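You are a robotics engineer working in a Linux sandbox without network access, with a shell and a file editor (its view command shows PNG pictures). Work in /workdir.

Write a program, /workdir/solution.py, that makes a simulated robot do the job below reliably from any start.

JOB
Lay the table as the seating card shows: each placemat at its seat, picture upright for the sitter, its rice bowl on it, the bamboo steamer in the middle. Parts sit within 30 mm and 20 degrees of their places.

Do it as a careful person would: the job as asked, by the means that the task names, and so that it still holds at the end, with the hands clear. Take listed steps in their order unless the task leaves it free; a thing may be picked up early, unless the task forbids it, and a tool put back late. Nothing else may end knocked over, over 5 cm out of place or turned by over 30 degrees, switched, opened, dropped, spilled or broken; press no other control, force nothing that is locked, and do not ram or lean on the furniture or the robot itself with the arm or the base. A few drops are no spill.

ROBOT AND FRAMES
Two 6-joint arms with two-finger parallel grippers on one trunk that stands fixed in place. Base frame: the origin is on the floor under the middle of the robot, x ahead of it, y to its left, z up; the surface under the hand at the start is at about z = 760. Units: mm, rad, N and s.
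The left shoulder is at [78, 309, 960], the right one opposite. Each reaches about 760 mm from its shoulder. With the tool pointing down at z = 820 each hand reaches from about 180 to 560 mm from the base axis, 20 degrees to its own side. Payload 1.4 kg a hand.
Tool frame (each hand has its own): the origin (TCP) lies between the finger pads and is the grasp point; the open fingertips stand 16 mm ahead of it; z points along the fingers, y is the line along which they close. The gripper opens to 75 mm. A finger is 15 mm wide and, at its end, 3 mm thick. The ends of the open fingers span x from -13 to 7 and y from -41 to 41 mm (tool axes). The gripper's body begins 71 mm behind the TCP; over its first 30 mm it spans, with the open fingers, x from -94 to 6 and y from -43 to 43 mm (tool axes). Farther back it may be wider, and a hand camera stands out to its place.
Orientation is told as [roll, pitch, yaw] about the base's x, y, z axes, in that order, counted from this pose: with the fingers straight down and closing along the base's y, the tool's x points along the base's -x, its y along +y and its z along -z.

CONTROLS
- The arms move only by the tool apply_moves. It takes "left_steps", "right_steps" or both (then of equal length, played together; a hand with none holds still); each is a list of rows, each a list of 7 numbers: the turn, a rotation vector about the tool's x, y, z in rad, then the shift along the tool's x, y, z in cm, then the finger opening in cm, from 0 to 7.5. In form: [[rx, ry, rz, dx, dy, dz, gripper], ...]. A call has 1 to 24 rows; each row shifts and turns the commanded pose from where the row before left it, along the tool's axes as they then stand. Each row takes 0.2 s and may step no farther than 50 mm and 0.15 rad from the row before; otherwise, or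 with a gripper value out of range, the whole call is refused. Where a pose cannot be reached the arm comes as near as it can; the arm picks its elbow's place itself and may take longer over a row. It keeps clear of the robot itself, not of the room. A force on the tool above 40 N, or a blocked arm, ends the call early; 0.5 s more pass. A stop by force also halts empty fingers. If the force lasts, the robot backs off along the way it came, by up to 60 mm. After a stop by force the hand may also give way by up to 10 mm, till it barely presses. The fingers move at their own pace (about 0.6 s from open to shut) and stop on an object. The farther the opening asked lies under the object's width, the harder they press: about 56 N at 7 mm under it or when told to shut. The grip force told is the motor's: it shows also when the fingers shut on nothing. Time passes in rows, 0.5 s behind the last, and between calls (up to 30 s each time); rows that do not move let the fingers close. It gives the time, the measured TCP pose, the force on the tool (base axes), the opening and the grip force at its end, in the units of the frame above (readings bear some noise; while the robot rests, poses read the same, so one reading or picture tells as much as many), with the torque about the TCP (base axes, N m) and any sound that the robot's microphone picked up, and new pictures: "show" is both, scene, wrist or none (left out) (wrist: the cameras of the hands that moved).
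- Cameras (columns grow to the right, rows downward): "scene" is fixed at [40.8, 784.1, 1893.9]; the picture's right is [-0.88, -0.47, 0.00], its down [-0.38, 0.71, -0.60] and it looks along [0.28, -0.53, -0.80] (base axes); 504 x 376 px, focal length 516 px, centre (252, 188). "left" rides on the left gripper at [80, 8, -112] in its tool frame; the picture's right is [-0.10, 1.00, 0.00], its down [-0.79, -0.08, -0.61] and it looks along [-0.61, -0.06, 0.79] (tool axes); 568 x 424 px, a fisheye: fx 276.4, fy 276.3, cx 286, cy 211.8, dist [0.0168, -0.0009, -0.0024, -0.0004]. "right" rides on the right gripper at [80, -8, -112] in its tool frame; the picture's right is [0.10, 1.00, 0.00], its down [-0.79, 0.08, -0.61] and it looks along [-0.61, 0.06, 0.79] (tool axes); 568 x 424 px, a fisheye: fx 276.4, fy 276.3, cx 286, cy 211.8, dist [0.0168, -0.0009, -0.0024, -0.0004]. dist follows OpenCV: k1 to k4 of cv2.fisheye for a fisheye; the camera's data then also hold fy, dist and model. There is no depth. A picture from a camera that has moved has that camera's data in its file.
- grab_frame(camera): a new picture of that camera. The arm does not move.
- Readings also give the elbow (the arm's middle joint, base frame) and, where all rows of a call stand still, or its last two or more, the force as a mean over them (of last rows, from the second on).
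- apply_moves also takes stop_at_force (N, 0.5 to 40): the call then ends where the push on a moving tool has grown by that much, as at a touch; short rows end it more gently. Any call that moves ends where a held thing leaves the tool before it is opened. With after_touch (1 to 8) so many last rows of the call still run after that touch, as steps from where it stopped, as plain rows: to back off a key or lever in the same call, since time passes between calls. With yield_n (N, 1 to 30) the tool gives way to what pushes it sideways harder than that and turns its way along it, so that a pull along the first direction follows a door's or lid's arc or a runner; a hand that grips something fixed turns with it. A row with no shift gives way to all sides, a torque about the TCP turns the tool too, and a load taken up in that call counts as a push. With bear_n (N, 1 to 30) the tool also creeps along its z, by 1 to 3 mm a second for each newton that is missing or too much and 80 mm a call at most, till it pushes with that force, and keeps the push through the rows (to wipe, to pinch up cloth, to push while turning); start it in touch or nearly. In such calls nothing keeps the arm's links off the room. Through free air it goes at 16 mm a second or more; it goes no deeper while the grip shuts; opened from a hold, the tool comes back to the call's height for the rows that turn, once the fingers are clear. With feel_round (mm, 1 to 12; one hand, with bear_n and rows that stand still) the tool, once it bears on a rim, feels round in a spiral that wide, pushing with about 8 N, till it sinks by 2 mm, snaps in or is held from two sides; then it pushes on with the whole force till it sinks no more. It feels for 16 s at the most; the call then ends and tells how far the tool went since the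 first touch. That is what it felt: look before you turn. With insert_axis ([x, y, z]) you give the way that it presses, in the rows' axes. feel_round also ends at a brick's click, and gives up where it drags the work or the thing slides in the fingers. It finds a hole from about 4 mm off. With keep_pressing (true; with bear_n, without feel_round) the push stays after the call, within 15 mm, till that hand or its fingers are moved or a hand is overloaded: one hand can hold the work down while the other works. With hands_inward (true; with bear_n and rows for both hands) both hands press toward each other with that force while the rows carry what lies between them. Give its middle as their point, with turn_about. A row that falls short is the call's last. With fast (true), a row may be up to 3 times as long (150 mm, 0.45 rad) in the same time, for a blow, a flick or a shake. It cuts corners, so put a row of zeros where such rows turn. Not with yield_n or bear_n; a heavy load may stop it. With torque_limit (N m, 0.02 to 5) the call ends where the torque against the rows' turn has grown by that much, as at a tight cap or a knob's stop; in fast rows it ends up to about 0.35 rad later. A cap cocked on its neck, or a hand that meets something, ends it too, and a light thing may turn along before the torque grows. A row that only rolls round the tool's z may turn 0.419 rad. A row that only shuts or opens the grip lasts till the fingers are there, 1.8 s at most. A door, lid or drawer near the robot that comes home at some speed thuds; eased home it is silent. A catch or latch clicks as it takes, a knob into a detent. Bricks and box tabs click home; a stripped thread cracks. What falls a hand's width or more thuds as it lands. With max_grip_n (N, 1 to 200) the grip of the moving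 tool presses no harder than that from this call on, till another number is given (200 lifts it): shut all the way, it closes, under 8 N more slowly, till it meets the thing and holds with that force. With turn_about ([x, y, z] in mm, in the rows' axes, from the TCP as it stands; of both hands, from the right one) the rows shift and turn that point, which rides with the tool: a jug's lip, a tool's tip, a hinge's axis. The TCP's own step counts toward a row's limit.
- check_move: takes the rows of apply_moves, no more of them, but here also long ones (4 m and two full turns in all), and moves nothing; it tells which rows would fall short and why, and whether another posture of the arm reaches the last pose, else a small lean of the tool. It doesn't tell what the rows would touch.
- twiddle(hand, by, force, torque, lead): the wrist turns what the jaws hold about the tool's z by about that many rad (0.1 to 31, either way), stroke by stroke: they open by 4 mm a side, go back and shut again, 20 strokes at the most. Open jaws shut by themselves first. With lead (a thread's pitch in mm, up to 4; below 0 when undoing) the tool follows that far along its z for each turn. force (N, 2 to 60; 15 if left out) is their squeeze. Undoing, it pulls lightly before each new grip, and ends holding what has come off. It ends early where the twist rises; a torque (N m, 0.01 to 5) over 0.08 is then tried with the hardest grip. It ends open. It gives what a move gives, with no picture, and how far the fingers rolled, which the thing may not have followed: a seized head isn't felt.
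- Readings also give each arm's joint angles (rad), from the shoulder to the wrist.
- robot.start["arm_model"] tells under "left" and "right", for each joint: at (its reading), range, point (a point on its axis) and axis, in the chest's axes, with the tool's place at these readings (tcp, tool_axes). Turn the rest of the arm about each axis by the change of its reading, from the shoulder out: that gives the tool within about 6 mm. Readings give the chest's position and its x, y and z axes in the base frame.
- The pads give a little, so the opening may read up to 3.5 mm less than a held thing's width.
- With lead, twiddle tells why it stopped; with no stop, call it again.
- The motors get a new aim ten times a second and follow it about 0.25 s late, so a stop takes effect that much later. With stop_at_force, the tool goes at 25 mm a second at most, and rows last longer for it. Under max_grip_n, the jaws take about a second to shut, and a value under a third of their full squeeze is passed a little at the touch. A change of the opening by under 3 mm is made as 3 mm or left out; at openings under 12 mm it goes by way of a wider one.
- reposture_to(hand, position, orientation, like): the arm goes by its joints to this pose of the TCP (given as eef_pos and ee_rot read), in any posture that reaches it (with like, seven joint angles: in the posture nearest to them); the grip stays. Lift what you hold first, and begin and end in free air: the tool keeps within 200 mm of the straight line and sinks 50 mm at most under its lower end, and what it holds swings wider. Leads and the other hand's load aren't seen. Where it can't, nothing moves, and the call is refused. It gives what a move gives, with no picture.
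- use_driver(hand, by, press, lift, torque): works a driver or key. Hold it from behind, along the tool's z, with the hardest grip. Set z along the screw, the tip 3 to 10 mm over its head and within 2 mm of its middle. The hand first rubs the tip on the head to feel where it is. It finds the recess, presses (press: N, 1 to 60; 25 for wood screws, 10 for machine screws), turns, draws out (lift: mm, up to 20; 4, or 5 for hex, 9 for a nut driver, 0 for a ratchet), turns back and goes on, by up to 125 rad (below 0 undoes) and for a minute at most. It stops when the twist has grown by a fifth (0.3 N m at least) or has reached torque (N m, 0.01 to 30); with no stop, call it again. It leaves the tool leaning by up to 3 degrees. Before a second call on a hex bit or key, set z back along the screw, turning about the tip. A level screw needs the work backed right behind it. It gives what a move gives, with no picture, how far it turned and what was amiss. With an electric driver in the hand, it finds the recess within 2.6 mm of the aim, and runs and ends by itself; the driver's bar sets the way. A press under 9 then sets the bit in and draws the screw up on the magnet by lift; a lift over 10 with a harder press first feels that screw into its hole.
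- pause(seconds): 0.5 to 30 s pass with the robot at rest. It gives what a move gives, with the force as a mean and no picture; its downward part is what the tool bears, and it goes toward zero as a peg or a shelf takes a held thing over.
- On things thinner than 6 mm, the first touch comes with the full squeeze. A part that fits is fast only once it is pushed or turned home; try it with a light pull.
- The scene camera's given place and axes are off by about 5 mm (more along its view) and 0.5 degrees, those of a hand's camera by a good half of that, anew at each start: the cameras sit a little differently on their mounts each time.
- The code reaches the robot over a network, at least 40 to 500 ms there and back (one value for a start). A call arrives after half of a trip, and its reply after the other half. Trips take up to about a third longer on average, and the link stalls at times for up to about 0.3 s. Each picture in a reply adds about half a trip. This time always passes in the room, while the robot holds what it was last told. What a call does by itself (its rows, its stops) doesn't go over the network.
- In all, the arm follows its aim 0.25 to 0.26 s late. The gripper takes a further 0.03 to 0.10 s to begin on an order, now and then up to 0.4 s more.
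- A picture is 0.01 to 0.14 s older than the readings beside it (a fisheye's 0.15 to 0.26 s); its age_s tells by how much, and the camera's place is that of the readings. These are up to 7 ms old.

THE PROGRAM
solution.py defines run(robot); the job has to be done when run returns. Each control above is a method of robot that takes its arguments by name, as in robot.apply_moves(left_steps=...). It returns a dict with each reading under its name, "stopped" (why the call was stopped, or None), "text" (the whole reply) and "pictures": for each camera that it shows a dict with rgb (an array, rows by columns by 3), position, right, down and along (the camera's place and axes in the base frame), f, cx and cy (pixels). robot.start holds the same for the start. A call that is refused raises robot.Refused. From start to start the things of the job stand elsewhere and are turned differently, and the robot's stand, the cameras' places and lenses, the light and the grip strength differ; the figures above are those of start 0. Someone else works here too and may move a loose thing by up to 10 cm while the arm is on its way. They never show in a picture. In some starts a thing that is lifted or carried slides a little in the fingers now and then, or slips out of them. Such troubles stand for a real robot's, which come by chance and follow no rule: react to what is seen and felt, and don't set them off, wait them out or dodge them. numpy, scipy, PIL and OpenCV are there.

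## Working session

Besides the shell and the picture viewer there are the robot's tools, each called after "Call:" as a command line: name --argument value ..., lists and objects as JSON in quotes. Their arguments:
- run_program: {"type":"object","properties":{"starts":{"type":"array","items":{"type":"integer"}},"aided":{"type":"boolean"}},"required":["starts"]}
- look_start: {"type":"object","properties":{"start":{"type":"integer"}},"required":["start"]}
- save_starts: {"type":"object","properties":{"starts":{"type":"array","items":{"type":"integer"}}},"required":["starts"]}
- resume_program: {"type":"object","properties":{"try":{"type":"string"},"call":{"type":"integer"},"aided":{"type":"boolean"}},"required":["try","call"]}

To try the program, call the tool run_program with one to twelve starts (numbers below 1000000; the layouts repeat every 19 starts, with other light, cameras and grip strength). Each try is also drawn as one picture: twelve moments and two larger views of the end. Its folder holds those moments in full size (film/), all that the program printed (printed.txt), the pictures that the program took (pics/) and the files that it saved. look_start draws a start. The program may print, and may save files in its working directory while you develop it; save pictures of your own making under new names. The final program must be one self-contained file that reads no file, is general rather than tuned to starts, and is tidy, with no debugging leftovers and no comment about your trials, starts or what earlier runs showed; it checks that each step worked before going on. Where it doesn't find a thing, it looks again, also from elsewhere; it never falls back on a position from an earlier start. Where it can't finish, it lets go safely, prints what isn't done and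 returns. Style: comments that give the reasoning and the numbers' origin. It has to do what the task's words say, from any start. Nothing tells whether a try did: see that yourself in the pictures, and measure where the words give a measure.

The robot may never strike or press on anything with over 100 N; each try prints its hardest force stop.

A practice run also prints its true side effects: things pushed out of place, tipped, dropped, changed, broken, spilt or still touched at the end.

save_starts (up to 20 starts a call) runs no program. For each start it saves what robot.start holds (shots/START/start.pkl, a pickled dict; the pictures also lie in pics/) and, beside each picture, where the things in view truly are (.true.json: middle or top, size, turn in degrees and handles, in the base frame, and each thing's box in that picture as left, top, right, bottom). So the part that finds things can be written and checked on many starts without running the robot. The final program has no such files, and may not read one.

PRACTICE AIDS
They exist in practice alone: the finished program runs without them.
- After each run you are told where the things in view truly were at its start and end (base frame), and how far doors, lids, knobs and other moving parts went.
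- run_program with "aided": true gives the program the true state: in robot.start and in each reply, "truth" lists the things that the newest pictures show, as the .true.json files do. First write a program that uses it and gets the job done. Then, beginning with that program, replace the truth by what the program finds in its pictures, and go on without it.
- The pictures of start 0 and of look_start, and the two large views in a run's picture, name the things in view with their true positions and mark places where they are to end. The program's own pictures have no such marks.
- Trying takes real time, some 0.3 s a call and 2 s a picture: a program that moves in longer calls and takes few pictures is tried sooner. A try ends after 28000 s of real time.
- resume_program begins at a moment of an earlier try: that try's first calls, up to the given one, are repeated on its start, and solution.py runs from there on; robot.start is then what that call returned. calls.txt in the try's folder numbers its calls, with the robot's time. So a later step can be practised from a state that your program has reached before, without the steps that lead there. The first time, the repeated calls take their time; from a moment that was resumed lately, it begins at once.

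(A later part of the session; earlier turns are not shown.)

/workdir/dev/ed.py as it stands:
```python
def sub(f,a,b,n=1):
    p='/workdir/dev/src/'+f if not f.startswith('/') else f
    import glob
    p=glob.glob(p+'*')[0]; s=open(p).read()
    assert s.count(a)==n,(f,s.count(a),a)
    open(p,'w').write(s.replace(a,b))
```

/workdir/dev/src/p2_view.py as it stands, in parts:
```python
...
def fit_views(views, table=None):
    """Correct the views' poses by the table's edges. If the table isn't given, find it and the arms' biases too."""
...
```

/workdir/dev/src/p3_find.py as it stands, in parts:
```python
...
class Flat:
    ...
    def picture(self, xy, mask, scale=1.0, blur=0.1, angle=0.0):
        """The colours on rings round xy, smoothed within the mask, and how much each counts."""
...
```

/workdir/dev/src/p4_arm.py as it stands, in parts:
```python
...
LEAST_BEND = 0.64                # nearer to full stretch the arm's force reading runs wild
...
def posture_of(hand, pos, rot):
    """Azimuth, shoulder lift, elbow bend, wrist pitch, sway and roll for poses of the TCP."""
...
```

```bash
cd /workdir; cat dev/src/p6*.py
```

```text
# ---------------------------------------------------------------- work with the fingertips

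TILTS = np.arange(0.0, 0.66, 0.05)
FARTHEST = 645.0                 # from the shoulder's axis, at the greatest of these tilts


def raised(hand, pose, by):
    """The pose lifted, and drawn in as far as the arm needs it."""
    pos, rot = pose
    inward = at_height(unit(shoulder(hand) - pos[:2]), 0.0)
    trials = pos + by * UP + np.arange(0, 80, 4.0)[:, None] * inward
    return trials[reaches(hand, trials, rot).argmax()], rot


def touch_down(arm, pose, beyond):
    """From above, set the shut fingers on the surface that the pose names, and tell them to go so much beyond."""
    arm.aim, arm.opening = (arm.pos, arm.rot), 0.0
    arm.move(raised(arm.hand, pose, 16), 20)
    arm.move((pose[0] - beyond * UP, pose[1]), 3.5)       # under 20 mm a second the touch is soft


def drag(arm, path, tilt, rolls, level, force):
    """Slide the fingertips along a path, pressing on the mat that lies at this level.

    They are told to push down, and forward against the mat's friction (0.6 as measured). The joints' own
    friction is worth 7 mm of depth more, and a lead that is set anew every few points by how far they trailed.
    """
    arm.grip(0)
    touch_down(arm, tip_pose(arm.hand, path[0], TOP + level * MAT_H, tilt, rolls[0]), 7)
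    tip = arm.tip(tilt, rolls[0])
    arm.move(pressing(arm.hand, path[0], tip[2] - 7, tilt, rolls[0], -force * UP), 5)
    course = bearing(np.gradient(path, axis=0))
    pushes, lead = force * at_height(0.6 * towards(course), -1.0), 5 * towards(course[0])
    for first in range(1, len(path), 5):
        part = slice(first, first + 5)
        leads = np.array([spin(lead, angle - course[first - 1]) for angle in course[part]])
        arm.follow(*pressing(arm.hand, path[part] + leads, tip[2] - 7, tilt, rolls[part], pushes[part]), 20)
        tip = arm.tip(tilt, rolls[part][-1])
        DBG("  slide err", path[part][-1] - tip[:2], "lead", leads[-1], "z", round(tip[2]), "F", round(norm(arm.force)))
        lead = leads[-1] + 0.8 * (path[part][-1] - tip[:2])
        lead *= min(1, 25 / (norm(lead) + 1e-9))
    for _ in range(2):
        short = path[-1] - arm.tip(tilt, rolls[-1])[:2]
        if not 3 < norm(short) < 40:
            break
        arm.shift(at_height(unit(short) * min(norm(short), 15), 0.0), 8)
    # Take the sideways pull out of the soft arm first, or it would flick the mat as it rises.
    arm.follow([arm.pos - 4 * UP, arm.pos + 10 * UP], [arm.rot] * 2, 8)
    arm.move(raised(arm.hand, arm.aim, 75), 30)


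def skim(arm, mat, path, tilt, roll):
    """Feel whether a mat lies on another; if so, push it by its side, which leaves the lower one behind.

    In motion the arm holds its height to some 3 mm only. So the fingertips start too low and rise slowly:
    for a good part of the way they pass over the lower mat and still meet the upper.
    """
    arm.grip(0)
    heights = []
    for xy in (path[7], path[0]):
        if heights:
            arm.follow(*tip_pose(arm.hand, path[[7, 0]], TOP + 32, tilt, roll), 14)
        touch_down(arm, tip_pose(arm.hand, xy, TOP + (0 if heights else 2 * MAT_H), tilt, roll), 18)
        arm.shift(0 * UP, 1, rest=1)
        heights.append(arm.tip(tilt, roll)[2])
    top, table = heights
    layers = round((top - table) / MAT_H)
    mat.single = layers < 2
    DBG("  skim: thick %.1f" % (top - table))
    if not mat.single:
        underside = (top + table + (layers - 2) * MAT_H) / 2
        z = table + 3
        for _ in range(8):
            arm.follow(*tip_pose(arm.hand, path[:1], z, tilt, roll), 4, rest=1)
            if arm.tip(tilt, roll)[2] > underside - 2:
                break
            z += 3
        for first, height in zip(range(1, len(path), 2), np.linspace(0, 4, len(path) // 2)):
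            DBG("   h %.1f" % (arm.tip(tilt, roll)[2] - table))
            z += 0.5 * (underside + height - arm.tip(tilt, roll)[2])
            arm.follow(*tip_pose(arm.hand, path[first:first + 2], z, tilt, roll), 8)
    arm.move(raised(arm.hand, arm.aim, 85), 30)


def plan_skim(scene, mat):
    """A sweep from the bare table into a mat: (hand, path of the fingertips, tilt, roll) or None.

    It goes round a shoulder, as the joints that set the height then rest, and the fingers' straight back leads.
    """
    options = []
    for hand, sense, length in product(SIDE, (1, -1), (100, 65)):
        out = mat.xy - shoulder(hand)
        along = np.arange(-MAT_R - 28, length - MAT_R, 7.5)
        path = shoulder(hand) + norm(out) * towards(bearing(out) + sense * along / norm(out))
        way = mat.xy + np.linspace(0, length, 10)[:, None] * unit(mat.xy - path[3])
        able = reaches(hand, *tip_pose(hand, path, TOP + 8, TILTS[5:, None], 1.2 * sense)).all(1)
        tilt = TILTS[5 + able.argmax()]
        hard, soft = scene.room(way, MAT_R, scene.tall()), scene.room(way[:7], MAT_R, scene.in_the_way(mat))
        if (able.any() and scene.room(path[0], 18, scene.all("mat")) > 0 and hard[1:].min() > min(hard[0], 10)
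                and soft.min() > -8 and scene.headroom(*tip_pose(hand, path, TOP, tilt, 1.2 * sense), 0).min() > 10):
            cost = 0.3 * norm(way[-1] - (mat.seat.xy if mat.seat else scene.middle)) + 100 * tilt - length
            options.append((cost + mat.luck(), hand, path, tilt, 1.2 * sense))
    return min(options, key=lambda option: option[0])[1:] if options else None


def plan_slide(scene, path, twist=0.0):
    """How the fingertips can slide along a path while they turn by twist: (cost, hand, tilt, rolls) or None."""
    options = []
    some = np.unique(np.r_[0:len(path):3, len(path) - 1])
    # The command runs ahead of the fingertips, and the soft hand may tip forward, which lowers its camera.
    course = at_height(unit(np.gradient(path, axis=0)), 0.0)[some]
    tipping = turn(0.2 * np.cross(UP, course))
    for hand in SIDE:
        out = path - shoulder(hand)
        if norm(out).max() > FARTHEST:
            continue
        rolls = bearing(out) - np.linspace(0, twist, len(path))
        rolls = rolls - (rolls.max() + rolls.min()) / 2 + np.linspace(-1.5, 1.5, 7)[:, None]
        able = reaches(hand, *tip_pose(hand, path[some], TOP + 8, TILTS[:, None, None], rolls[:, some])).all(-1)
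        # If the fingers' end lies level, there is no telling which of its corners bears.
        level = np.exp(-(np.sin(TILTS)[:, None] * np.cos(rolls[:, 0]) / 0.12) ** 2)
        cost = np.where(able, 40 * TILTS[:, None] + 20 * level, np.inf)
        for i in np.flatnonzero(able.any(0)):
            tilt = TILTS[cost[:, i].argmin()]
            pos, rot = tip_pose(hand, path[some], TOP, tilt, rolls[i, some])
            gap = min(scene.headroom(pos + 22 * course, rot, 0).min(), scene.headroom(pos, tipping @ rot, 0).min() + 10)
            if gap > 10:
                options.append((cost[:, i].min() + norm(out).mean() / 50 - min(gap, 35), hand, tilt, rolls[i]))
    return min(options, key=lambda option: option[0]) if options else None


def follow_mat(path, presses, twists, gain, slip):
    """Where the fingertips must go for a mat to follow a path, and how far the mat turns on the way.

    A mat can't be twisted on the spot. But pressed near its rim (presses: from its middle) and dragged,
    it swings round behind the fingers, the more so if these turn the same way (twists: rad a mm).
    The rates are as measured, to be taken times gain; the fingers slip ahead by a share of their way.
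    """
    fingers, turns = [path[0] + presses], [np.zeros(len(presses))]
    for step, middle in zip(np.diff(path, axis=0), path[1:]):
        weight = np.minimum(norm(presses) / 76, 1.1) ** 3
        hold = 0.1 + 0.33 * weight
        swing = gain * (0.0054 * weight * dot(spin(unit(presses), QUARTER), step) + hold * twists * norm(step)) / (1 + hold)
        swept = spin(presses, QUARTER) * swing[:, None]
        presses = presses * np.cos(swing)[:, None] + swept + slip * (step + swept)
        fingers.append(middle + presses)
        turns.append(turns[-1] + swing)
    return np.stack(fingers, 1), np.stack(turns, 1)


def plan_drag(scene, mat, path, askew):
    """The drag that takes a mat farthest along a path and turns it most nearly by askew.

    Gives (points of the path covered, turn, fingertip path, hand, tilt, rolls) or None.
    """
    rho, angle, twists = (grid.ravel() for grid in np.meshgrid(
        [0, 15, 35, 52, 64, 75], np.arange(0, 6.28, np.pi / 12), np.linspace(-0.014, 0.014, 15)))
    keep = ((rho > 0) | (angle == 0)) & (rho <= max(75 - 11 * mat.fails, 52))      # it may have missed the rim
    presses, twists = (rho[:, None] * towards(angle))[keep], twists[keep]
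    way = path[:48]
    along = np.r_[0, np.cumsum(norm(np.diff(path, axis=0)))]
    fingers, turns = follow_mat(way, presses, twists, 1.0, 0.025)
    worst_fingers, worst_turns = follow_mat(way, presses, twists, 1.3, 0.07)
    doubt = np.abs(worst_turns - turns)
    doubt += 0.12 * (norm(presses)[:, None] / 76) ** 2 * np.minimum(along[:len(way)] / 60, 1)
    # As it turns about the fingers, an error in the turn is one in its place: keep that off the card.
    nudge = np.maximum.accumulate(np.maximum(1.5 * doubt * norm(presses)[:, None] - scene.card.gap(way) + MAT_R, 0), 1)
    far = np.min([np.maximum.accumulate(norm(fingers - shoulder(hand)), 1) for hand in SIDE], 0)
    left, spare = np.maximum(np.abs(askew - turns) - 0.04, 0), along[-1] - along[:len(way)]
    cost = (0.3 * spare + (spare > 1) * np.maximum(110 - along[:len(way)] / 2, 40)
            + 300 * np.maximum(left - spare / 300, 0) + 60 * left + 120 * doubt + (3 + scene.card_strayed() / 5) * nudge
            + 1500 * np.abs(twists)[:, None] + 0.1 * np.maximum(far - 480, 0))
    cuts = np.unique(np.r_[len(way) - 1, np.arange(6, len(way) - 4, 5)])
    possible = ((far < FARTHEST) & (np.maximum.accumulate(norm(worst_fingers - way), 1) < 82)
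                & (np.abs(twists[:, None] * along[:len(way)]) < 2.4))
    cost = np.where(possible, cost, np.inf)[:, cuts]
    best = None
    for flat in cost.ravel().argsort()[:250]:
        i, cut = flat // len(cuts), cuts[flat % len(cuts)]
        if not cost.flat[flat] < (best[0] + 15 if best else np.inf):
            break
        how = plan_slide(scene, fingers[i, :cut + 1], twists[i] * along[cut])
        if how and (not best or cost.flat[flat] + how[0] < best[0]):
            best = (cost.flat[flat] + how[0], cut + 1, turns[i, cut], fingers[i, :cut + 1], *how[1:])
    return best and best[1:]


def peeling_strokes(mat):
    """Strokes that may pull a mat off those below: (overhang, path of the fingertips, of its middle, its turn).

    Pressed over a lower mat it would take that along, so the fingers press where it overhangs, and keep off the
    lower ones. Near the rim they must pull at a slant not to slip off; the mat then tips and swings round like
    a trailer. They creep outward by a twentieth of their way.
    """
    def apart(xy):
        return np.min([norm(xy - lower.xy) for lower in mat.below], 0)

    sides = np.arange(0, 2 * np.pi, np.pi / 12)
    inward = mat.xy + np.arange(MAT_R, 0, -1.0)[:, None, None] * towards(sides)
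    bridged = np.min([segment_distance(inward, one.xy, other.xy) for one, other in product(mat.below, repeat=2)], 0)
    free, unborne = ((np.cumsum(distance < MAT_R, 0) == 0).sum(0) for distance in (apart(inward), bridged))
    overhangs = np.minimum(free, 2.5 * (unborne - 6))       # where it bridges two lower mats, these bear it too
    for side, overhang in zip(sides, overhangs):
        press = MAT_R - np.clip(0.4 * overhang, 7, 25)
        for slant in (-1.0, -0.55, 0.0, 0.55, 1.0):
            if overhang < np.clip(0.75 * overhangs.max(), SLIVER - 2, 45) or abs(slant) < (press - 66) / 16:
                continue
            fingers = mat.xy + press * towards(side) + np.arange(0, 300, 10.0)[:, None] * towards(side + slant)
            middles, lever, turned = [mat.xy], press, 0.0
            for finger in fingers[1:]:
                turned += np.interp(press, (62, 75), (0.25, 1.0)) * np.sin(slant - turned) * 10 / lever
                lever += 0.5
                middles.append(finger - lever * towards(side + turned))
                if len(middles) > 4 and (lever > MAT_R or apart(middles[-1]) > 2 * MAT_R + 18):
                    break
            fingers = fingers[:len(middles)]
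            if apart(fingers).min() > min(apart(fingers[0]), MAT_R + 25) - 2:
                yield overhang, fingers + mat.bite * towards(side), np.array(middles), turned


CARD_SPREAD = 180.0              # the card's weight rests on the corners of its foot, this far from its middle


def pushed(card, spot, push):
    """The card after a push: it both yields and turns, in the ratio that the spread of its footing sets."""
    lever = spot - card.xy
    shift = (CARD_SPREAD ** 2 * push + lever * (lever @ push)) / (CARD_SPREAD ** 2 + lever @ lever)
    return Card(card.xy + shift, card.yaw + spin(lever, QUARTER) @ shift / CARD_SPREAD ** 2)


def plan_card_push(scene, seat, slack):
    """A push on the card by its corner nearest to the seat: (hand, three poses, the card after it) or None.

    The card may end 50 mm from where it stood and the mat 30 mm from its seat: use a like share of both.
    The fingers go farther by slack, which earlier pushes have shown to get lost.
    """
    card = scene.card
    end = np.sign((seat.xy - card.xy) @ card.left)
    spot = card.foot + 9 * card.back + end * CARD_WIDTH / 2 * card.left
    before, beside = (card.foot - seat.xy) @ card.back, end * (seat.xy - spot) @ card.left
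    if beside > max(30, 2 * before):
        # The seat lies beside the card: the straight back of the fingers pushes on the board's edge.
        inward, touch = card.yaw - end * QUARTER, spot + 25 * card.back + 10 * end * card.left
    else:
        inward = card.yaw
        touch = spot = spot - 22 * end * card.left
    trials = []
    for angle in inward + np.linspace(-0.4, 0.4, 5):
        for length in range(4, 100, 2):
            after = pushed(card, spot, length * towards(angle))
            gap, strayed = after.gap(seat.xy) - MAT_R, norm(after.xy - scene.card_home)
            if strayed < 40:
                risk = (max(3 - gap, 0) / 24) ** 4 + (strayed / 42) ** 4
                trials.append((risk, gap, length, angle, norm(after.xy - card.xy)))
    if not trials or min(trials)[1] < card.gap(seat.xy) - MAT_R + 4:
        return None
    _, _, length, angle, shift = min(trials)
    length *= 1 if shift < 20 else 0.7       # most of a long way, then look again
    path = np.array([touch - 30 * towards(inward), touch, touch + (length + slack) * towards(angle)])
    hand = nearer_hand(spot)
    for tilt in np.arange(0.7, 1.15, 0.1):
        poses = tip_pose(hand, path, TOP + 25, tilt, -end * QUARTER)
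        if reaches(hand, *poses).all() and scene.headroom(*poses, 0, card=False).min() > 8:
            return hand, list(zip(*poses)), pushed(card, spot, length * towards(angle))
    return None


def push_card(arm, start, touch, end):
    arm.grip(0)
    arm.aim = arm.pos, arm.rot
    arm.move(start, 12)
    arm.shift(start[0] - arm.pos, 8, rest=1)
    offset = arm.aim[0] - arm.pos
    arm.follow([touch[0] + offset, end[0] + offset], [touch[1], end[1]], 4, rest=1)
    DBG("  card push short by", end[0] - arm.pos)
    arm.shift(np.clip(end[0] - arm.pos, -15, 15), 4, rest=1)
    DBG("  card push short by", end[0] - arm.pos)
    arm.move((start[0] + offset, start[1]), 15)
    arm.move(raised(arm.hand, start, 70), 25)


# ---------------------------------------------------------------- carrying by the rim

# Distance of the grasp from the middle, its height, the flare of the wall, and the opening.
RIM = {"bowl": (52.0, 48.0, 0.30, 48.0), "steamer": (84.0, 44.0, 0.0, 30.0)}
# As measured, how far from its aim it comes to stand: towards the fingers' front, and away from the hand.
CREEP = {"bowl": (6.0, 7.5), "steamer": (11.5, 1.0)}
SWINGS = np.linspace(-1.9, 1.9, 21)


def rim_pose(hand, kind, xy, rise, side, swing, extra):
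    """The fingers astride the rim, which lies on this side of the tool; extra lean gains reach."""
    reach, height, flare, _ = RIM[kind]
    yaw = bearing(xy - shoulder(hand)) + swing
    inward = side * towards(yaw + QUARTER)
    pos = at_height(xy - inward * (reach + height * np.asarray(extra))[..., None], TOP + height + rise)
    return pos, about(2, yaw) @ DOWN @ about(0, -side * (flare + extra))


def plan_carry(scene, thing, path, rise):
    """The best arm and grasp for carrying a thing along a path: (hand, side, swings, extra leans) or None."""
    options = []
    share = np.linspace(0, 1, len(path))
    pairs = np.stack(np.indices((len(SWINGS),) * 2), -1).reshape(-1, 2)
    between = pairs[:, :1] + share * (pairs[:, 1:] - pairs[:, :1])
    rises = np.r_[0, np.full(len(path) - 2, rise), 0][:, None]
    for hand in SIDE:
        for side in (1, -1):
            extra = np.full((len(path), len(SWINGS)), np.nan)
            for lean in np.arange(0.3 if thing.kind == "bowl" else 0.15, -0.01, -0.05):
                pose = rim_pose(hand, thing.kind, path[:, None], rise + 15, side, SWINGS, np.full(extra.shape, lean))
                extra[reaches(hand, *pose)] = lean
            pose = rim_pose(hand, thing.kind, path[:, None], rises, side, SWINGS, np.nan_to_num(extra))
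            gap = scene.headroom(*pose, RIM[thing.kind][3], [thing])
            merit = np.where(np.isnan(extra) | (gap < 8), -1e4, np.minimum(gap, 35) - 100 * np.nan_to_num(extra))
            if len(thing.buns):
                inner_finger = (pose[0][0, :, :2] - thing.xy) * 0.8
                merit[0] += np.minimum(norm(inner_finger[:, None] - thing.buns).min(1) - 30, 0)
            steps = np.arange(len(path))
            on_way = np.minimum(merit[steps, np.floor(between).astype(int)], merit[steps, np.ceil(between).astype(int)])
            total = (on_way.min(1) + on_way[:, 0] + on_way[:, -1] - 0.5 * np.abs(pairs[:, 0] - pairs[:, 1])
                     - 2 * np.abs(SWINGS[pairs]).max(1))
            best = total.argmax()
            if on_way[best].min() > -1e3:
                leans = np.maximum(extra[steps, np.floor(between[best]).astype(int)],
                                   extra[steps, np.ceil(between[best]).astype(int)])
                options.append((total[best] + thing.luck(), hand, side, np.interp(between[best], np.arange(len(SWINGS)), SWINGS), leans))
    return max(options, key=lambda option: option[0])[1:] if options else None


def clear_of_rim(hand, pose):
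    """A grasp drawn back along the fingers, and lifted."""
    pos, rot = pose
    return raised(hand, (pos - 30 * rot[:, 2], rot), 45)


def carry(arm, thing, path, rise, floors, side, swings, leans):
    """Take a thing by its rim and carry it low, so that a slip does no harm."""
    kind, opening = thing.kind, RIM[thing.kind][3]
    creep = spin(np.multiply(CREEP[kind], (1, side)), bearing(path[-1] - shoulder(arm.hand)) + swings[-1])
    path = path - np.linspace(0, creep, len(path))
    grasp = rim_pose(arm.hand, kind, path[0], floors[0], side, swings[0], leans[0])
    arm.aim, arm.opening = (arm.pos, arm.rot), opening
    above = grasp[0] - 38 * grasp[1][:, 2]
    arm.follow([above], [grasp[1]], 12, rest=1)
    arm.shift(above - arm.pos, 10)
    arm.shift(38 * grasp[1][:, 2], 5)
    if arm.pos[2] - grasp[0][2] > 4 and norm(path[0] - shoulder(arm.hand)) > 450:
        arm.shift(np.clip(grasp[0] - arm.pos, -15, 15), 4)       # far out, the joints' friction holds it up
    if arm.pos[2] - grasp[0][2] > 8:
        raise Hindered(f"the fingers met something above the {kind}'s rim")
    arm.grip(0, max_grip_n=4)                       # too little to dent a bun
    DBG("  grasp", arm.pos - grasp[0], "width", arm.width)
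    if not 1.2 < arm.width < 22:
        arm.grip(opening, max_grip_n=200)
        raise Hindered(f"the fingers missed the {kind}'s rim")
    arm.grip(0, max_grip_n=200)
    arm.holding = True
    offset = arm.aim[0] - arm.pos
    pos, rot = rim_pose(arm.hand, kind, path, rise, side, swings, leans + 0.06)     # the load bends it back
    arm.move((pos[0] + offset, rot[0]), 6)
    sag = max(pos[0, 2] - arm.pos[2], 0) * UP
    arm.follow(pos + offset + sag, rot, 22, rest=1)
    DBG("  carried", arm.pos - pos[-1], "sag", sag[2], "width", arm.width)
    goal = rim_pose(arm.hand, kind, path[-1], floors[1], side, swings[-1], leans[-1])
    drift = at_height((arm.aim[0] - arm.pos)[:2], 0.0)
    arm.move((goal[0] + drift + sag + 8 * UP, rot[-1]), 6)
    arm.move((goal[0] + drift - 2 * UP, rot[-1]), 3)
    DBG("  set", arm.pos - goal[0], "width", arm.width)
    let_go(arm, opening)


def let_go(arm, opening):
    arm.holding = False
    arm.grip(opening * 0.8)
    arm.move((arm.aim[0] - 35 * arm.rot[:, 2], arm.aim[1]), 9)
    arm.move(raised(arm.hand, arm.aim, 45), 25)
```

```bash
cd /workdir; cat dev/src/p8*.py; cat dev/logtail.py
```

```text
# ---------------------------------------------------------------- choosing the next step

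# The task allows 30 mm and 20 degrees. Aim well inside that, and don't redo what has once passed
# unless it is later seen to be near the limit.
NEAR, STILL_NEAR = 12.0, 19.0
STRAIGHT, STILL_STRAIGHT = np.radians(11.5), np.radians(14.5)


class Step:
    """One action: the hand goes above the thing, act(arm, offset) does the work, and the thing should be at end."""

    def __init__(self, label, thing, hand, above, act, end):
        self.label, self.thing, self.hand, self.above, self.act, self.end = label, thing, hand, above, act, end
        self.turned = 0.0        # how far a mat should turn
        self.way = [end]         # of its middle
        self.makes_way_for = None


class Planner:
    def __init__(self, scene):
        self.scene = scene
        self.card_pushes = 5     # that may still be made
        self.card_slack = 0.0

    def laid(self, mat):
        if mat.askew is None or mat.below or self.scene.above(mat):
            return False
        near, straight = (STILL_NEAR, STILL_STRAIGHT) if mat.done else (NEAR, STRAIGHT)
        place = self.scene.place_of(mat.seat)
        passed = (norm(mat.xy - place) < near and abs(mat.askew) < straight
                  and norm(mat.xy - mat.seat.xy) < min(near + 0.45 * norm(place - mat.seat.xy), 26))
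        mat.done |= passed
        return passed

    def stands_at(self, thing, xy):
        passed = norm(thing.xy - xy) < (STILL_NEAR if thing.done else NEAR)
        thing.done |= passed and thing.doubt < GOOD
        return passed

    def open_seats(self):
        laid = [mat.seat for mat in self.scene.all("mat") if self.laid(mat)]
        return [seat for seat in self.scene.seats if seat not in laid]

    def open_places(self):
        """The tall things that aren't in their places yet, and these places.

        A seat gets a bowl of its colour; among like bowls, the one that was found nearest. Far places come first,
        so that nothing is carried past what already stands, and the steamer comes last.
        """
        scene = self.scene
        bowls, mats = scene.all("bowl"), [mat for mat in scene.all("mat") if mat.done]
        spots = [np.mean([seat.xy] + [mat.xy for mat in mats if mat.seat is seat], 0) for seat in scene.seats]
        cost = [[np.sqrt(norm(bowl.found_at - seat.xy))
                 + (1e4 * norm(np.median(bowl.tints, 0) - seat.tint) ** 2 if bowl.tints else 0)
                 for bowl in bowls] for seat in scene.seats]
        places = sorted(((bowls[j], spots[i]) for i, j in zip(*linear_sum_assignment(cost))), key=lambda p: -p[1][0])
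        # The plan draws the steamer a little off the table's own middle: keep near to both.
        places += [(steamer, 0.7 * scene.middle + 0.3 * scene.table.middle) for steamer in scene.all("steamer")]
        return [(thing, xy) for thing, xy in places if not self.stands_at(thing, xy)]

    def not_done(self):
        scene = self.scene
        left = [f"{scene.missing(kind)} {kind} not found" for kind in SIZES if scene.missing(kind)]
        left += [f"no mat lies rightly at the seat at {seat.xy.round()}" for seat in self.open_seats()]
        return left + [f"no {thing.kind} stands at {xy.round()}" for thing, xy in self.open_places()]

    def choose(self, mats_first=True):
        """The most urgent step. What has failed three times in a row waits, if anything else can be done."""
        first = None
        for step in filter(None, self.steps(mats_first)):
            if not step.thing or step.thing.fails < 3:
                return step
            first = first or step
        return first

    def steps(self, mats_first):
        """Steps that would bring the job forward, the most urgent first; None where one can't be planned."""
        scene = self.scene
        if self.open_seats() and mats_first:
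            yield from self.mat_steps()
            return
        places = self.open_places()
        for thing, xy in places:
            if scene.room(xy, thing.radius, scene.tall([thing])) > -8 and (thing.kind == "bowl" or len(places) == 1):
                yield self.bring(thing, xy)
        for thing, xy in places:
            for other in scene.tall([thing]):
                if scene.room(xy, thing.radius, [other]) < 25 and other in dict(places):
                    yield self.park(other)
        for thing, xy in places:
            if scene.room(xy, thing.radius, scene.tall([thing])) > -8:
                yield self.bring(thing, xy)

    def mat_steps(self):
        scene = self.scene
        seats, mats = self.open_seats(), [mat for mat in scene.all("mat") if not self.laid(mat)]
        for thing in scene.tall():
            on_mat = any(norm(thing.xy - mat.xy) < MAT_R + thing.radius - 25 for mat in mats)
            if on_mat or not thing.done and scene.lane_gap(thing.xy, thing.radius, seats) < -5:
                yield self.park(thing)
        for seat in seats:
            if scene.card.gap(seat.xy) - MAT_R < -10 and self.card_pushes:
                yield self.ease_card(seat)
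        tops = [mat for mat in mats if mat.seat and not scene.above(mat)]
        free = sorted((mat for mat in tops if not mat.below and mat.askew is not None), key=lambda mat: -mat.seat.xy[0])
        routes = [(mat, *scene.route(mat, scene.place_of(mat.seat))) for mat in free]
        suspects = [mat for mat in scene.all("mat") if scene.may_hide(mat)]
        # A mat that has made way for another stays put till that has passed, and one that may hide another
        # till it has been felt, unless nothing else can be done.
        for waiting in (False, True):
            ready = [route for route in routes if (route[0].waits_for in mats or route[0] in suspects) == waiting]
            for mat, path, blockers in ready:
                if not blockers:
                    yield self.deliver(mat, path)
            if not waiting:
                yield from (self.skim(mat) for mat in suspects)
                for mat in [mat for mat in tops if mat.below]:
                    yield from (way(mat) for way in (self.peel, self.skim)[::-1 if mat.fails == 2 else 1])
            blocks = [(other, path, mat) for mat, path, blockers in ready for other in blockers]
            shoves = [(*self.clear_spot(other, path), other, mat) for other, path, mat in blocks if other.kind == "mat"]
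            for _, spot, other, mat in sorted(shoves, key=lambda shove: shove[0]):
                yield self.shove(other, spot, mat)
            for other, path, _ in blocks:
                if other.kind != "mat":
                    yield self.park(other, path)
        # Nothing could be planned: make room beside the mats, or move a stack into the open.
        for mat in tops + suspects:
            for other in sorted(scene.tall(), key=lambda thing: norm(thing.xy - mat.xy))[:2]:
                if scene.room(mat.xy, MAT_R, [other]) < 90:
                    yield self.park(other, mat.xy[None], 100)
            if len(mat.below) == 1 or mat in suspects:
                others = np.array([other.xy for other in scene.in_the_way(mat)])
                yield self.shove(mat, self.clear_spot(mat, others, 60)[1], None)

    # ------------------------------------------------------------ steps with mats

    def slide_step(self, label, mat, fingers, hand, tilt, rolls, way):
        # A mat follows the fingers from about 2 N on, two of them from 4 N.
        level, force = (1.5, 4.5) if mat.below or self.scene.may_hide(mat) else (1, 3.5)
        force += min(mat.fails, 2)
        above = raised(hand, tip_pose(hand, fingers[0], TOP + MAT_H, tilt, rolls[0]), 85)
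        step = Step(label, mat, hand, above, lambda arm, _: drag(arm, fingers, tilt, rolls, level, force), way[-1])
        step.way = way
        step.info = f"press {fingers[0] - mat.xy} rho {norm(fingers[0] - mat.xy):.0f} move {fingers[-1] - fingers[0]} tilt {tilt:.2f} rolls {rolls[[0, -1]]}"
        return step

    def drag_step(self, label, mat, path, askew=0.0):
        how = plan_drag(self.scene, mat, path, askew)
        if how is None:
            return None
        count, turned, *slide = how
        step = self.slide_step(label, mat, *slide, path[:count])
        step.turned = turned
        return step

    def deliver(self, mat, path):
        """Drag a free mat to its seat, turning it on the way; by a detour if the way is too short for that."""
        scene, cells, askew = self.scene, self.scene.cells, mat.askew
        step = self.drag_step("drag a mat to its seat", mat, path, askew)
        if step and abs(askew - step.turned) < 0.8 * STRAIGHT + norm(step.end - path[-1]) / 200:
            return step
        cost = (np.abs(norm(cells - mat.xy) - min(20 + 150 * abs(askew), 150))
                + 0.3 * (scene.ways_from(mat)[0] + norm(cells - path[-1]))
                + 4 * np.maximum(25 - scene.room(cells, MAT_R, scene.in_the_way(mat)), 0)
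                + 0.3 * np.maximum(shoulder_distances(cells).min(0) - 480, 0))
        for _ in range(4):
            way, blockers = scene.route(mat, cells[cost.argmin()])
            detour = None if blockers else self.drag_step("turn a mat", mat, way, askew)
            if detour and detour.turned * np.sign(askew) > min(0.45 * abs(askew), 0.35):
                return detour
            cost[norm(cells - way[-1]) < 45] = np.inf
        return step if len(path) > 3 else None

    def peel(self, mat):
        """Pull the top mat off the ones below. It may brush other mats on the way, but nothing else."""
        scene = self.scene
        options = []
        for (overhang, fingers, path, turned), share in product(peeling_strokes(mat), (1, 0.8, 0.6)):
            count = max(int(share * len(path)), min(len(path), 7))
            fingers, path, turned = fingers[:count], path[:count], share * turned
            hard = scene.room(path, MAT_R, scene.tall())
            room = scene.room(path[1:], MAT_R, scene.in_the_way(mat)).min()
            short = max(2 * MAT_R + 18 - min(norm(path[-1] - lower.xy) for lower in mat.below), 0)
            if hard.min() > min(hard[0] - 2, 5) and room > -30:
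                to_go = 0.3 * norm(path[-1] - mat.seat.xy) + 35 * abs((mat.askew or 0.0) - turned)
                far = 0.4 * max(shoulder_distances(fingers).max(1).min() - 540, 0)
                options.append((2 * short + 3 * len(path) + to_go - 4 * min(overhang, 40) + far + mat.luck()
                                - 2 * min(room, 25) - 4 * min(room, 0), fingers, path))
        for _, fingers, path in sorted(options, key=lambda option: option[0]):
            how = plan_slide(scene, fingers)
            if how:
                return self.slide_step("peel a mat off", mat, fingers, *how[1:], path)
        return None

    def skim(self, mat):
        how = plan_skim(self.scene, mat)
        if how is None:
            return None
        hand, path, tilt, roll = how
        above = raised(hand, tip_pose(hand, path[7], TOP + MAT_H, tilt, roll), 85)
        return Step("skim a mat off", mat, hand, above, lambda arm, _: skim(arm, mat, path, tilt, roll),
                    mat.xy + 0.4 * (path[-1] - path[4]))

    def clear_spot(self, mat, avoid, gap=15):
        """The cost of moving a mat clear of some points, and where to: not far, and not away from its own seat."""
        scene, cells = self.scene, self.scene.cells
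        room = np.minimum(scene.room(cells, MAT_R, scene.in_the_way(mat)),
                          norm(cells[:, None] - avoid).min(1) - 2 * MAT_R - gap + 10)
        home = mat.seat.xy if mat.seat else scene.middle
        cost = (scene.ways_from(mat)[0] + 0.7 * (norm(cells - home) - norm(mat.xy - home)) + 100 * mat.done
                + 20 * np.maximum(15 - room, 0) + 3 * np.maximum(shoulder_distances(cells).min(0) - 520, 0))
        return cost.min(), cells[cost.argmin()]

    def shove(self, mat, spot, blocked):
        """Drag a mat aside, with what lies under it."""
        way, blockers = self.scene.route(mat, spot)
        if blockers or len(way) < 4 or self.scene.above(mat):
            return None
        step = self.drag_step("drag a mat aside", mat, way, 0.0 if mat.below else mat.askew or 0.0)
        if step:
            step.makes_way_for = blocked
        return step

    def ease_card(self, seat):
        how = plan_card_push(self.scene, seat, self.card_slack)
        if how is None:
            return None
        hand, poses, after = how
        return Step("ease the card off a seat", None, hand, raised(hand, poses[0], 70),
                    lambda arm, _: push_card(arm, *poses), after)

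    # ------------------------------------------------------------ steps with bowls and the steamer

    def carry_step(self, label, thing, goal):
        """Carry low round the other things if there is a way, else over them."""
        scene = self.scene
        path, blockers = scene.route(thing, goal)
        floors = [scene.floor_at(xy) for xy in (thing.xy, goal)]
        low = [] if blockers else [(resample(path, 25), 22)]
        for way, rise in low + [(resample(np.array([thing.xy, goal]), 25), 90)]:
            how = plan_carry(scene, thing, way, rise)
            if how:
                hand, side, swings, leans = how
                above = clear_of_rim(hand, rim_pose(hand, thing.kind, way[0], floors[0], side, swings[0], leans[0]))
                # What the hand finds amiss at the start holds only for postures near to that one.
                fading = np.exp(-(norm(way - way[0])[:, None] / 250) ** 2)
                return Step(label, thing, hand, above, lambda arm, offset: carry(
                    arm, thing, way + fading * offset, rise, floors, side, swings, leans), goal)
        return None

    def bring(self, thing, goal):
        scene, cells = self.scene, self.scene.cells
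        step = self.carry_step(f"set a {thing.kind} in its place", thing, goal - thing.miss * (norm(goal - thing.xy) < 45))
        if step:
            return step
        # Out of one arm's reach: hand it over by way of a spot that both arms reach.
        room = scene.room(cells, thing.radius, scene.tall([thing]))
        spot = cells[(shoulder_distances(cells).max(0) + 20 * np.maximum(35 - room, 0)).argmin()]
        return self.carry_step(f"hand a {thing.kind} over", thing, spot) if norm(spot - thing.xy) > 60 else None

    def park(self, thing, avoid=None, gap=15):
        """Set a tall thing down off the lanes of the mats; shift its new neighbours first if need be."""
        scene, cells = self.scene, self.scene.cells
        room = np.minimum(scene.room(cells, 0, scene.all("mat")), scene.lane_gap(cells, 0))
        if avoid is not None:
            room = np.minimum(room, norm(cells[:, None] - avoid).min(1) - MAT_R - gap + 10)
        far = shoulder_distances(cells).min(0)
        good = (room > BOWL_R + 8) & (far > 200) & (far < 560)
        layouts = parking_layouts(thing, cells[good], room[good], np.maximum(far[good] - 430, 0), [], scene.tall([thing]), 2)
        for _, moves in layouts[:4]:
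            for other, spot in moves:
                if scene.room(spot, other.radius, scene.tall([other])) > 6:
                    step = self.carry_step(f"park a {other.kind}", other, spot)
                    if step:
                        return step
        return None


# ---------------------------------------------------------------- the job

MOST_STEPS = 80                  # a table takes about 35


class Job:
    """Look, take the most urgent step, look at what it did, and so on till a look at everything finds nothing amiss."""

    def __init__(self, robot):
        self.eyes = Observer(robot)
        self.scene = self.planner = None
        self.searches = 6            # that may still be made in vain
        self.wary = True             # after a step was called off, the next goes by the fresh look

    def unsure(self):
        """Whether a tall thing is unaccounted for, or a bowl's colour once that matters."""
        untinted = any(not bowl.tints for bowl in self.scene.all("bowl")) and not self.planner.open_seats()
        return self.scene.missing("bowl") or self.scene.missing("steamer") or untinted

    def search(self, enough):
        if self.searches and not enough():
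            DBG("SEARCH", self.planner.not_done())
            self.eyes.search(enough)
            self.searches -= not enough()

    def planned(self, mats_first=True):
        """The most urgent step, planned on a fresh sight of its thing; None only after a fresh sight of all."""
        for _ in range(30):
            self.search(lambda: not self.unsure())
            step = self.planner.choose(mats_first)
            stale = [thing for thing in ([step.thing] if step else self.scene.things) if thing and not thing.fresh]
            if not stale:
                break
            hand = min(self.eyes.busy, default="left")
            self.eyes.inspect(min(stale, key=lambda t: norm(t.xy - self.eyes.arms[hand].pos[:2])), step and step.hand)
        return step

    def next_step(self):
        step = self.planned()
        if step is None and self.planner.not_done():
            self.search(lambda: not self.planner.not_done() or self.planner.choose())
            if self.scene.missing("mat") and self.searches:
                for mat in self.scene.all("mat"):
                    mat.single = False       # one of them was felt wrongly
            step = self.planned() or self.planned(mats_first=False)
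        return step

    def recover(self, arm):
        """After a move that was cut short: set down what is held, and rise."""
        for _ in range(3):
            try:
                if arm.holding and arm.width > 1.2:
                    arm.shift(min(TOP + 46 - arm.pos[2], 0) * UP, 3)
                if arm.holding:
                    let_go(arm, 48)
                arm.move(raised(arm.hand, arm.aim, max(TOP + 110 - arm.pos[2], 10)), 15)
                return
            except Hindered:
                arm.width = 0

    def perform(self, step):
        thing, arm = step.thing, self.eyes.arms[step.hand]
        offset = self.eyes.last_look(step.hand, step.above, thing)
        if offset is None and self.wary:
            print(f"Did not {step.label}: something is not where it was seen")
            self.wary = False
            self.eyes.look(thing.xy if thing else step.above[0][:2], step.hand)
            if thing:
                thing.fresh = False
            return
        self.wary = True
        end = step.end
        try:
            step.act(arm, np.zeros(2) if offset is None else offset)
        except Hindered as reason:
            print(f"Could not {step.label}: {reason}")
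            if thing:
                end = thing.xy if norm(arm.pos[:2] - thing.xy) < thing.radius + 45 else arm.pos[:2]
            self.recover(arm)
        for other in self.scene.things:
            other.fresh, other.doubt = False, other.doubt + 2
            other.fails = other.fails if other is thing else min(other.fails, 2)
        if thing:
            self.check(step, end)
        else:
            self.check_card(step.end)

    def check_card(self, expected):
        planner, before = self.planner, self.scene.card
        found = self.eyes.follow_card(expected)
        planner.card_pushes = (planner.card_pushes - 1) * found
        # The card's middle goes less far than the corner that is pushed.
        short = (expected.xy - self.scene.card.xy) @ unit(expected.xy - before.xy)
        planner.card_slack = np.clip(planner.card_slack + 1.2 * short, -10, 20)

    def check(self, step, end):
        """See where a step has left its thing, and learn from that for the next try."""
        thing = step.thing
        start, below = thing.xy, [(lower, lower.xy) for lower in thing.below]
        thing.xy, thing.doubt, thing.askew, thing.done, thing.waits_for = end, 30.0, None, False, step.makes_way_for
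        self.eyes.look(0.8 * end + 0.2 * start if norm(end - start) < 250 else end, step.hand)
        if thing.kind == "mat" and self.scene.card.gap(np.vstack([step.way, thing.xy])).min() < MAT_R + 10:
            self.eyes.follow_card(self.scene.card)       # a mat can nudge the card
        if step.label.startswith("set"):
            thing.miss = (thing.xy - step.end) * (norm(end - start) < 60 and norm(thing.xy - step.end) < 28)
        failed = norm(thing.xy - start) < 0.6 * norm(step.end - start) - 4
        if step.label.startswith("skim"):
            failed = not thing.single and (failed or not thing.below)
        if step.label.startswith("peel") and thing.below:
            self.eyes.inspect(thing, step.hand)
            # If the lower mat came along, the press lay too far in; if nothing moved, it missed the rim.
            if any(norm(lower.xy - xy) > 8 + 0.4 * norm(thing.xy - start) for lower, xy in below):
                thing.bite, failed = min(thing.bite + 3.5, 7), True
            else:
                thing.bite = max(thing.bite - 3, -12) if norm(thing.xy - start) < 12 else 0.0
        elif step.label.startswith("peel"):
            thing.single = all(norm(lower.xy - thing.xy) > MAT_R and lower in self.scene.things for lower, _ in below)
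        thing.fails = (thing.fails + 1) * failed

    def work(self):
        self.eyes.survey()
        self.scene = self.eyes.scene
        self.planner = Planner(self.scene)
        for _ in range(MOST_STEPS):
            try:
                step = self.next_step()
                if step is None:
                    return
                self.perform(step)
            except Hindered as reason:
                print(f"A move through the air was cut short: {reason}")
                for hand in self.eyes.busy:
                    self.recover(self.eyes.arms[hand])


def run(robot):
    job = Job(robot)
    try:
        job.work()
        job.eyes.rest(job.eyes.busy)
    except (Hindered, robot.Refused) as reason:
        print(f"Stopped early: {reason}")
        for arm in job.eyes.arms.values():
            job.recover(arm)
    left = job.planner.not_done() if job.planner else ["nothing has been laid"]
    print("Not done: " + "; ".join(left) if left else "The table is laid.")


import pickle, time, traceback
np.set_printoptions(precision=0, suppress=True, linewidth=250)
LOG = []; OUT = open('dbg.txt', 'w')
def DBG(*a): print(*a, file=OUT, flush=True)
NAMES = {(-245, 0): 'cat', (-11, 497): 'rabbit', (-11, -497): 'dog', (142, 277): 'pink', (142, -277): 'brown'}
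YAWS = dict(cat=-87, rabbit=-177, dog=3, pink=93, brown=93)
class Spy:
    def __init__(s, robot): s.r = robot; s.start = robot.start; s.Refused = robot.Refused; s.truth = None; s.t = 0; s.n = 0; s.known = {}
    def apply_moves(s, **k):
        r = s.r.apply_moves(**k); s.t = r['time']; s.n += 1; return r
    def grab_frame(s, camera):
        r = s.r.grab_frame(camera=camera); s.truth = r.get('truth'); s.last = r; s.n += 1; return r
def seat_name(sc, seat):
    l = spin(seat.xy - sc.table.middle, -sc.table.yaw); return NAMES[min(NAMES, key=lambda k: norm(np.array(k) - l))]
def name(sc, t):
    if t is None: return 'card'
    return (seat_name(sc, t.seat) if t.seat else t.kind) + f"{t.xy}".replace('.', '') + (f"a{np.degrees(t.askew):.0f}" if t.askew is not None else '') + (f"/{len(t.below)}" if t.below else '')
_picture = Observer.picture
def picture(self, hand, pose):
    v = _picture(self, hand, pose); a = self.arms[hand]
    p = dict(self.robot.last['pictures'][hand]); p['rgb'] = cv2.imencode('.jpg', p['rgb'], [cv2.IMWRITE_JPEG_QUALITY, 60])[1]
    LOG.append(dict(tag=traceback.extract_stack()[-2].name, hand=hand, pic=p, truth=self.robot.truth, pos=a.pos, rot=a.rot, bias=a.bias, t=self.robot.t, call=self.robot.n,
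                    table=self.scene and self.scene.table.values, card=self.scene and (self.scene.card.xy, self.scene.card.yaw), seats=self.scene and [(s.xy, s.picture, s.tint) for s in self.scene.seats] if len(LOG) < 12 else None))
    return v
Observer.picture = picture
_look = Observer.look_from
def look_from(self, hand, pose):
    sc = self.scene; before = {t: (t.xy, t.askew) for t in sc.things}
    _look(self, hand, pose)
    out = ['-' + name(sc, t) for t in before if t not in sc.things] + ['+' + name(sc, t) for t in sc.things if t not in before]
    out += [name(sc, t) + f"d{t.xy - before[t][0]}".replace('.', '') for t in sc.things if t in before and (norm(t.xy - before[t][0]) > 8 or (t.askew is None) != (before[t][1] is None))]
    err = []
    for x in self.robot.truth or []:
        kind = x['name'].split()[-1].replace('placemat', 'mat')
        if kind not in SIZES: continue
        xy = np.array(x['centre'][:2]); c = sc.all(kind)
        named = [t for t in c if t.seat and seat_name(sc, t.seat) == x['name'].split()[0]]
        t = min(named or [t for t in c if not t.seat] or [None], key=lambda t: t and norm(t.xy - xy))
        da = 0 if t is None or t.askew is None else np.degrees(wrap(np.radians(YAWS[x['name'].split()[0]] - 3.3 - x['yaw']) + sc.table.yaw - t.askew))
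        if t is None or norm(t.xy - xy) > 13 + t.doubt or abs(da) > 5 or x['tilt'] > 8: err.append(f"{x['name'][:6]}{xy}z{x['centre'][2]:.0f}t{x['tilt']:.0f} map {t and name(sc, t)} da{da:.0f}")
    DBG(f"  look#{len(LOG) - 1} {hand[0]}", *out, *(['ERR'] + err if err else []))
Observer.look_from = look_from
_perform = Job.perform
def perform(self, step):
    sc = self.scene
    if not hasattr(self, 'n'): self.n = 0; DBG('MAP', *[name(sc, t) for t in sc.things], 'bias', *[np.r_[a.bias[:3], np.degrees(a.bias[3:])] for a in self.eyes.arms.values()])
    DBG(f"STEP {self.n} c{self.eyes.robot.n} t{self.eyes.robot.t:.0f}", step.label, step.hand[0], name(sc, step.thing), "to", step.end if step.thing else (step.end.xy, np.degrees(step.end.yaw)), f"turn {np.degrees(step.turned):.0f}" if step.turned else '', getattr(step, "info", ""))
    self.n += 1
    _perform(self, step)
Job.perform = perform
_init = Job.__init__
def init(self, robot):
    global JOB; JOB = self; _init(self, Spy(robot))
Job.__init__ = init
_run = run
def run(robot):
    try: _run(robot)
    except Exception:
        DBG(traceback.format_exc()); print(traceback.format_exc()[-600:])
    pickle.dump(LOG, open('log.pkl', 'wb'))
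    sc = JOB.scene
    if sc:
        DBG('END', *[name(sc, t) for t in sc.things])
        DBG('GOALS', {seat_name(sc, s): s.xy.round().tolist() for s in sc.seats}, 'middle', sc.middle, 'table', sc.table.middle, np.degrees(sc.table.yaw), 'card', sc.card_home, sc.card.xy)
        print('steps', getattr(JOB, 'n', 0), 'time', round(JOB.eyes.robot.t), 'looks', len(LOG), 'cpu', round(time.process_time()))
```

```bash
cd /workdir/dev; cat t75.py; cat t68.py; cat ed.py; cat mockall.sh; ls /tmp/*.pkl
```

```text
exec(open('t74.py').read().split("SC=np")[0])
def evaluate(doubt,label,gain=None):
    G=defaultdict(list)
    for s in S:
        if s['rolled']: continue
        v=V(s); v.bias=s['bias']; table=Table(s['table']); D=doubt(v)
        def f(x):
            v.shift_pose(x*D); return np.concatenate([x]+list(v.misfit(table).values()))
        f(least_squares(f,np.zeros(6),method='lm').x)
        for t in s['things']:
            if t['doubt']>=GOOD: continue
            ray=t['ray']@v.axes; xy=v.eye[:2]+ray[:2]*(t['z']-v.eye[2])/ray[2]; l=t['true']-s['table'][:2]
            reg='end' if abs(l[1])>380 else ('side' if abs(l[1])>150 else 'near' if l[0]<-150 else 'mid')
            G[reg].append(xy-t['true']-OFF[s['run']])
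    print(label,*[f"{k} {np.sqrt(np.mean(np.square(G[k]),0))} max {norm(np.array(G[k])).max():.0f}" for k in ('end','side','mid','near')],sep=' | ')
if __name__=='__main__':
  for d in ([3.5,3.5,3.5,.69,.69,.69],[2.2,7,2.8,.55,.45,.3],[2.2,10,2.8,.5,.4,.3],[3,6,3,.5,.5,.3],[6,6,3,.5,.5,.3],[2,4,2.5,.5,.4,.25],[10,10,5,.5,.5,.3],[4,10,3,.3,.3,.3]):
    evaluate(lambda v:np.r_[d[:3],np.radians(d[3:])],d)
exec(open('t64.py').read().split("if __name__")[0])
import time
for run,i,e in C:
    view,card,table=get(e); view.shift_pose(np.zeros(6)); fit_views([view],table); card=find_card(view,table); t0=time.time()
    r=card and read_card(view,card,table)
    if not r: print(run,i,'NONE'); continue
    S=sorted(r[0],key=lambda s:-s.xy[1]); print(run[4:],i,''.join('g' if s.tint[1]>.42 else 'b' if s.tint[2]>.42 else 'w' for s in S),len({id(s.tint) for s in S}),'%.1fs'%(time.time()-t0),end=' ; ')
def sub(f,a,b,n=1):
    p='/workdir/dev/src/'+f if not f.startswith('/') else f
    import glob
    p=glob.glob(p+'*')[0]; s=open(p).read()
    assert s.count(a)==n,(f,s.count(a),a)
    open(p,'w').write(s.replace(a,b))
cd /workdir/dev; (OMP_NUM_THREADS=1 timeout 550 python3 mock.py 0 1 2 3 4 5 6 7 8 9 > /tmp/m1.txt 2>&1 & OMP_NUM_THREADS=1 timeout 550 python3 mock.py 10 11 12 13 14 15 16 17 18 > /tmp/m2.txt 2>&1; wait); cat /tmp/m1.txt /tmp/m2.txt
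/tmp/C.pkl
/tmp/E.pkl
/tmp/F.pkl
/tmp/G.pkl
/tmp/M0.pkl
/tmp/M1.pkl
/tmp/R.pkl
/tmp/R0.pkl
/tmp/R1.pkl
/tmp/R52.pkl
```

```bash
cd /workdir; for s in 49 39; do grep -n -B6 -A6 HINDERED runs/037_start$s/dbg.txt | cut -c1-420; echo ======; done
```

```text
193-  carried [-4.  4. -4.] sag 3.1000000000000227 width 12.4
194-  set [ 0. -1. -7.] width 12.2
195-  look#69 r bowl[ 547 -520]d[11 -6]
196-STEP 24 c408 t723 set a bowl in its place r bowl[ 547 -520] to [ 536. -513.]  
197-  hover [('bowl', array([ 550., -515.]), 5)] [3. 4.]
198-  grasp [-1.  0. -1.] width 11.7
199:  HINDERED ['time: 736.4', "right joints allow a turn about the tool's z of: [2.618, -1.396]", 'stops so far: 1, the hardest at 40 N', 'stopped in row 1 (right hand): the force on the tool passed its limit at 40 N (the readings are from after the stop); the commanded pose is now the measured one'] [ 532. -466.  812.] [ 531. -466.  811.] [-12.  60.  42. 171. -15. -33.]
200-  look#71 r
201-  look#72 l
202-STEP 25 c421 t745 set a bowl in its place l bowl[282 407] to [473. 489.]  
203-  hover [('bowl', array([281., 407.]), 5)] [-1. -0.]
204-  grasp [ 2. -1. -1.] width 11.3
205-  carried [ 1. -4.  0.] sag 4.899999999999977 width 10.3
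======
237-  grasp [-0. -1. -1.] width 11.9
238-  carried [-9. -1. -3.] sag 8.299999999999955 width 10.5
239-  set [-0. -0. -8.] width 10.5
240-  look#97 r bowl[ 741 -299]d[  7 -12]
241-STEP 30 c521 t899 set a bowl in its place r bowl[ 741 -299] to [ 734. -288.]  
242-  hover [('bowl', array([ 738., -309.]), 4)] [ -4. -10.]
243:  HINDERED ['time: 912.1', "right joints allow a turn about the tool's z of: [0.349, -0.873]", 'stops so far: 1, the hardest at 40 N', 'stopped in row 1 (right hand): the force on the tool passed its limit at 40 N (the readings are from after the stop); the commanded pose is now the measured one'] [ 686. -299.  825.] [ 676. -299.  814.] [ -3.  61.  43. 151.  -3.  95.]
244-  look#99 r bowl[ 735 -310]d[ -6 -11]
245-STEP 31 c530 t918 set a bowl in its place r bowl[ 735 -310] to [ 733. -265.]  
246-  hover [('bowl', array([ 733., -318.]), 4)] [-3. -8.]
247-  grasp [ 4. -3.  5.] width 4.1
248-  carried [-13.  -4. -12.] sag 13.700000000000045 width 3.4
249-  set [6. 0. 3.] width 3.4
======
```

```bash
cd /workdir/dev; cp -r src src_037b; cat > e_56.py <<'EOF'
from ed import sub
sub('p7','''        view = self.picture(hand, pose)
        fit_views([view], self.scene.table)
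        if not view.rolled:
''','''        view = self.picture(hand, pose)
        if not view.rolled:
            view.doubt = UNROLLED_DOUBT
        fit_views([view], self.scene.table)
        if not view.rolled:
''')
sub('p7','''FREE_VIEW = 0.22                           # the fingers leave the view free around this angle off their axis
''','''FREE_VIEW = 0.22                           # the fingers leave the view free around this angle off their axis
# As measured, how much the camera's error changes from pose to pose (mm and rad): most of it is sideways.
UNROLLED_DOUBT = np.array([2.2, 8.0, 2.8, 0.0095, 0.008, 0.0055])
''')
sub('p6','''            merit = np.where(np.isnan(extra) | (gap < 8), -1e4, np.minimum(gap, 35) - 100 * np.nan_to_num(extra))
''','''            stretch = np.maximum(LEAST_BEND + 0.25 - posture_of(hand, *pose)[..., 2], 0)
            merit = np.where(np.isnan(extra) | (gap < 8), -1e4, np.minimum(gap, 35) - 100 * (extra + stretch))
''')
EOF
python3 e_56.py; sh mockall.sh | cut -c1-200 | tail -40
```

```text
0 26 kkkpMppdppdddSddddddcccccc ok cardgap [65, 8] 6s
1 28 kkkKKpMppdppdddSddTdddcccccc ok cardgap [-17, 126] 4s
2 26 kkkppMpdppdddSddddddcccccc ok cardgap [-3, 60] 4s
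3 27 kkkKKpMppdppdddSdddddcccccc ok cardgap [120, -6] 5s
4 28 kkkKKpMppdppdddSSddTddcccccc ok cardgap [-23, 133] 4s
5 29 kkkKKpppppddSMppddSddddcccccc ok cardgap [54, -12] 7s
6 25 kkkppddmdMppddddTddcccccc ok cardgap [28, 28] 3s
7 25 HkkpppddSMppddSddTdcccccc ok cardgap [28, 28] 4s
8 27 kkkKKppddmTdMppddddddcccccc ok cardgap [80, -6] 5s
9 26 kkkpMppddppdddSSddddcccccc ok cardgap [28, 28] 5s
10 24 kkkpMppdppdddSddddcccccc ok cardgap [52, -1] 5s
11 25 kkkpppddSdddpdppdddcccccc ok cardgap [28, 28] 4s
12 28 kkkKKppMppdppddddSddddcccccc ok cardgap [-11, 54] 6s
13 25 kkkpMppdppdddSSddddCccccc ok cardgap [28, 28] 4s
14 24 kkkpMppdppdddSddddcccccc ok cardgap [28, 28] 5s
15 28 kkkKKpMppdppdddSddTdddcccccc ok cardgap [56, -11] 5s
16 32 kkkKKpkppMppddpddddSTdddTdcccccc ok cardgap [124, -8] 6s
17 30 kkkpMppddpppdddSddTdddTdcccccc ok cardgap [28, 28] 5s
18 28 HkkKppppdmddSddTdMpdddcccccc ok cardgap [96, 0] 5s
```

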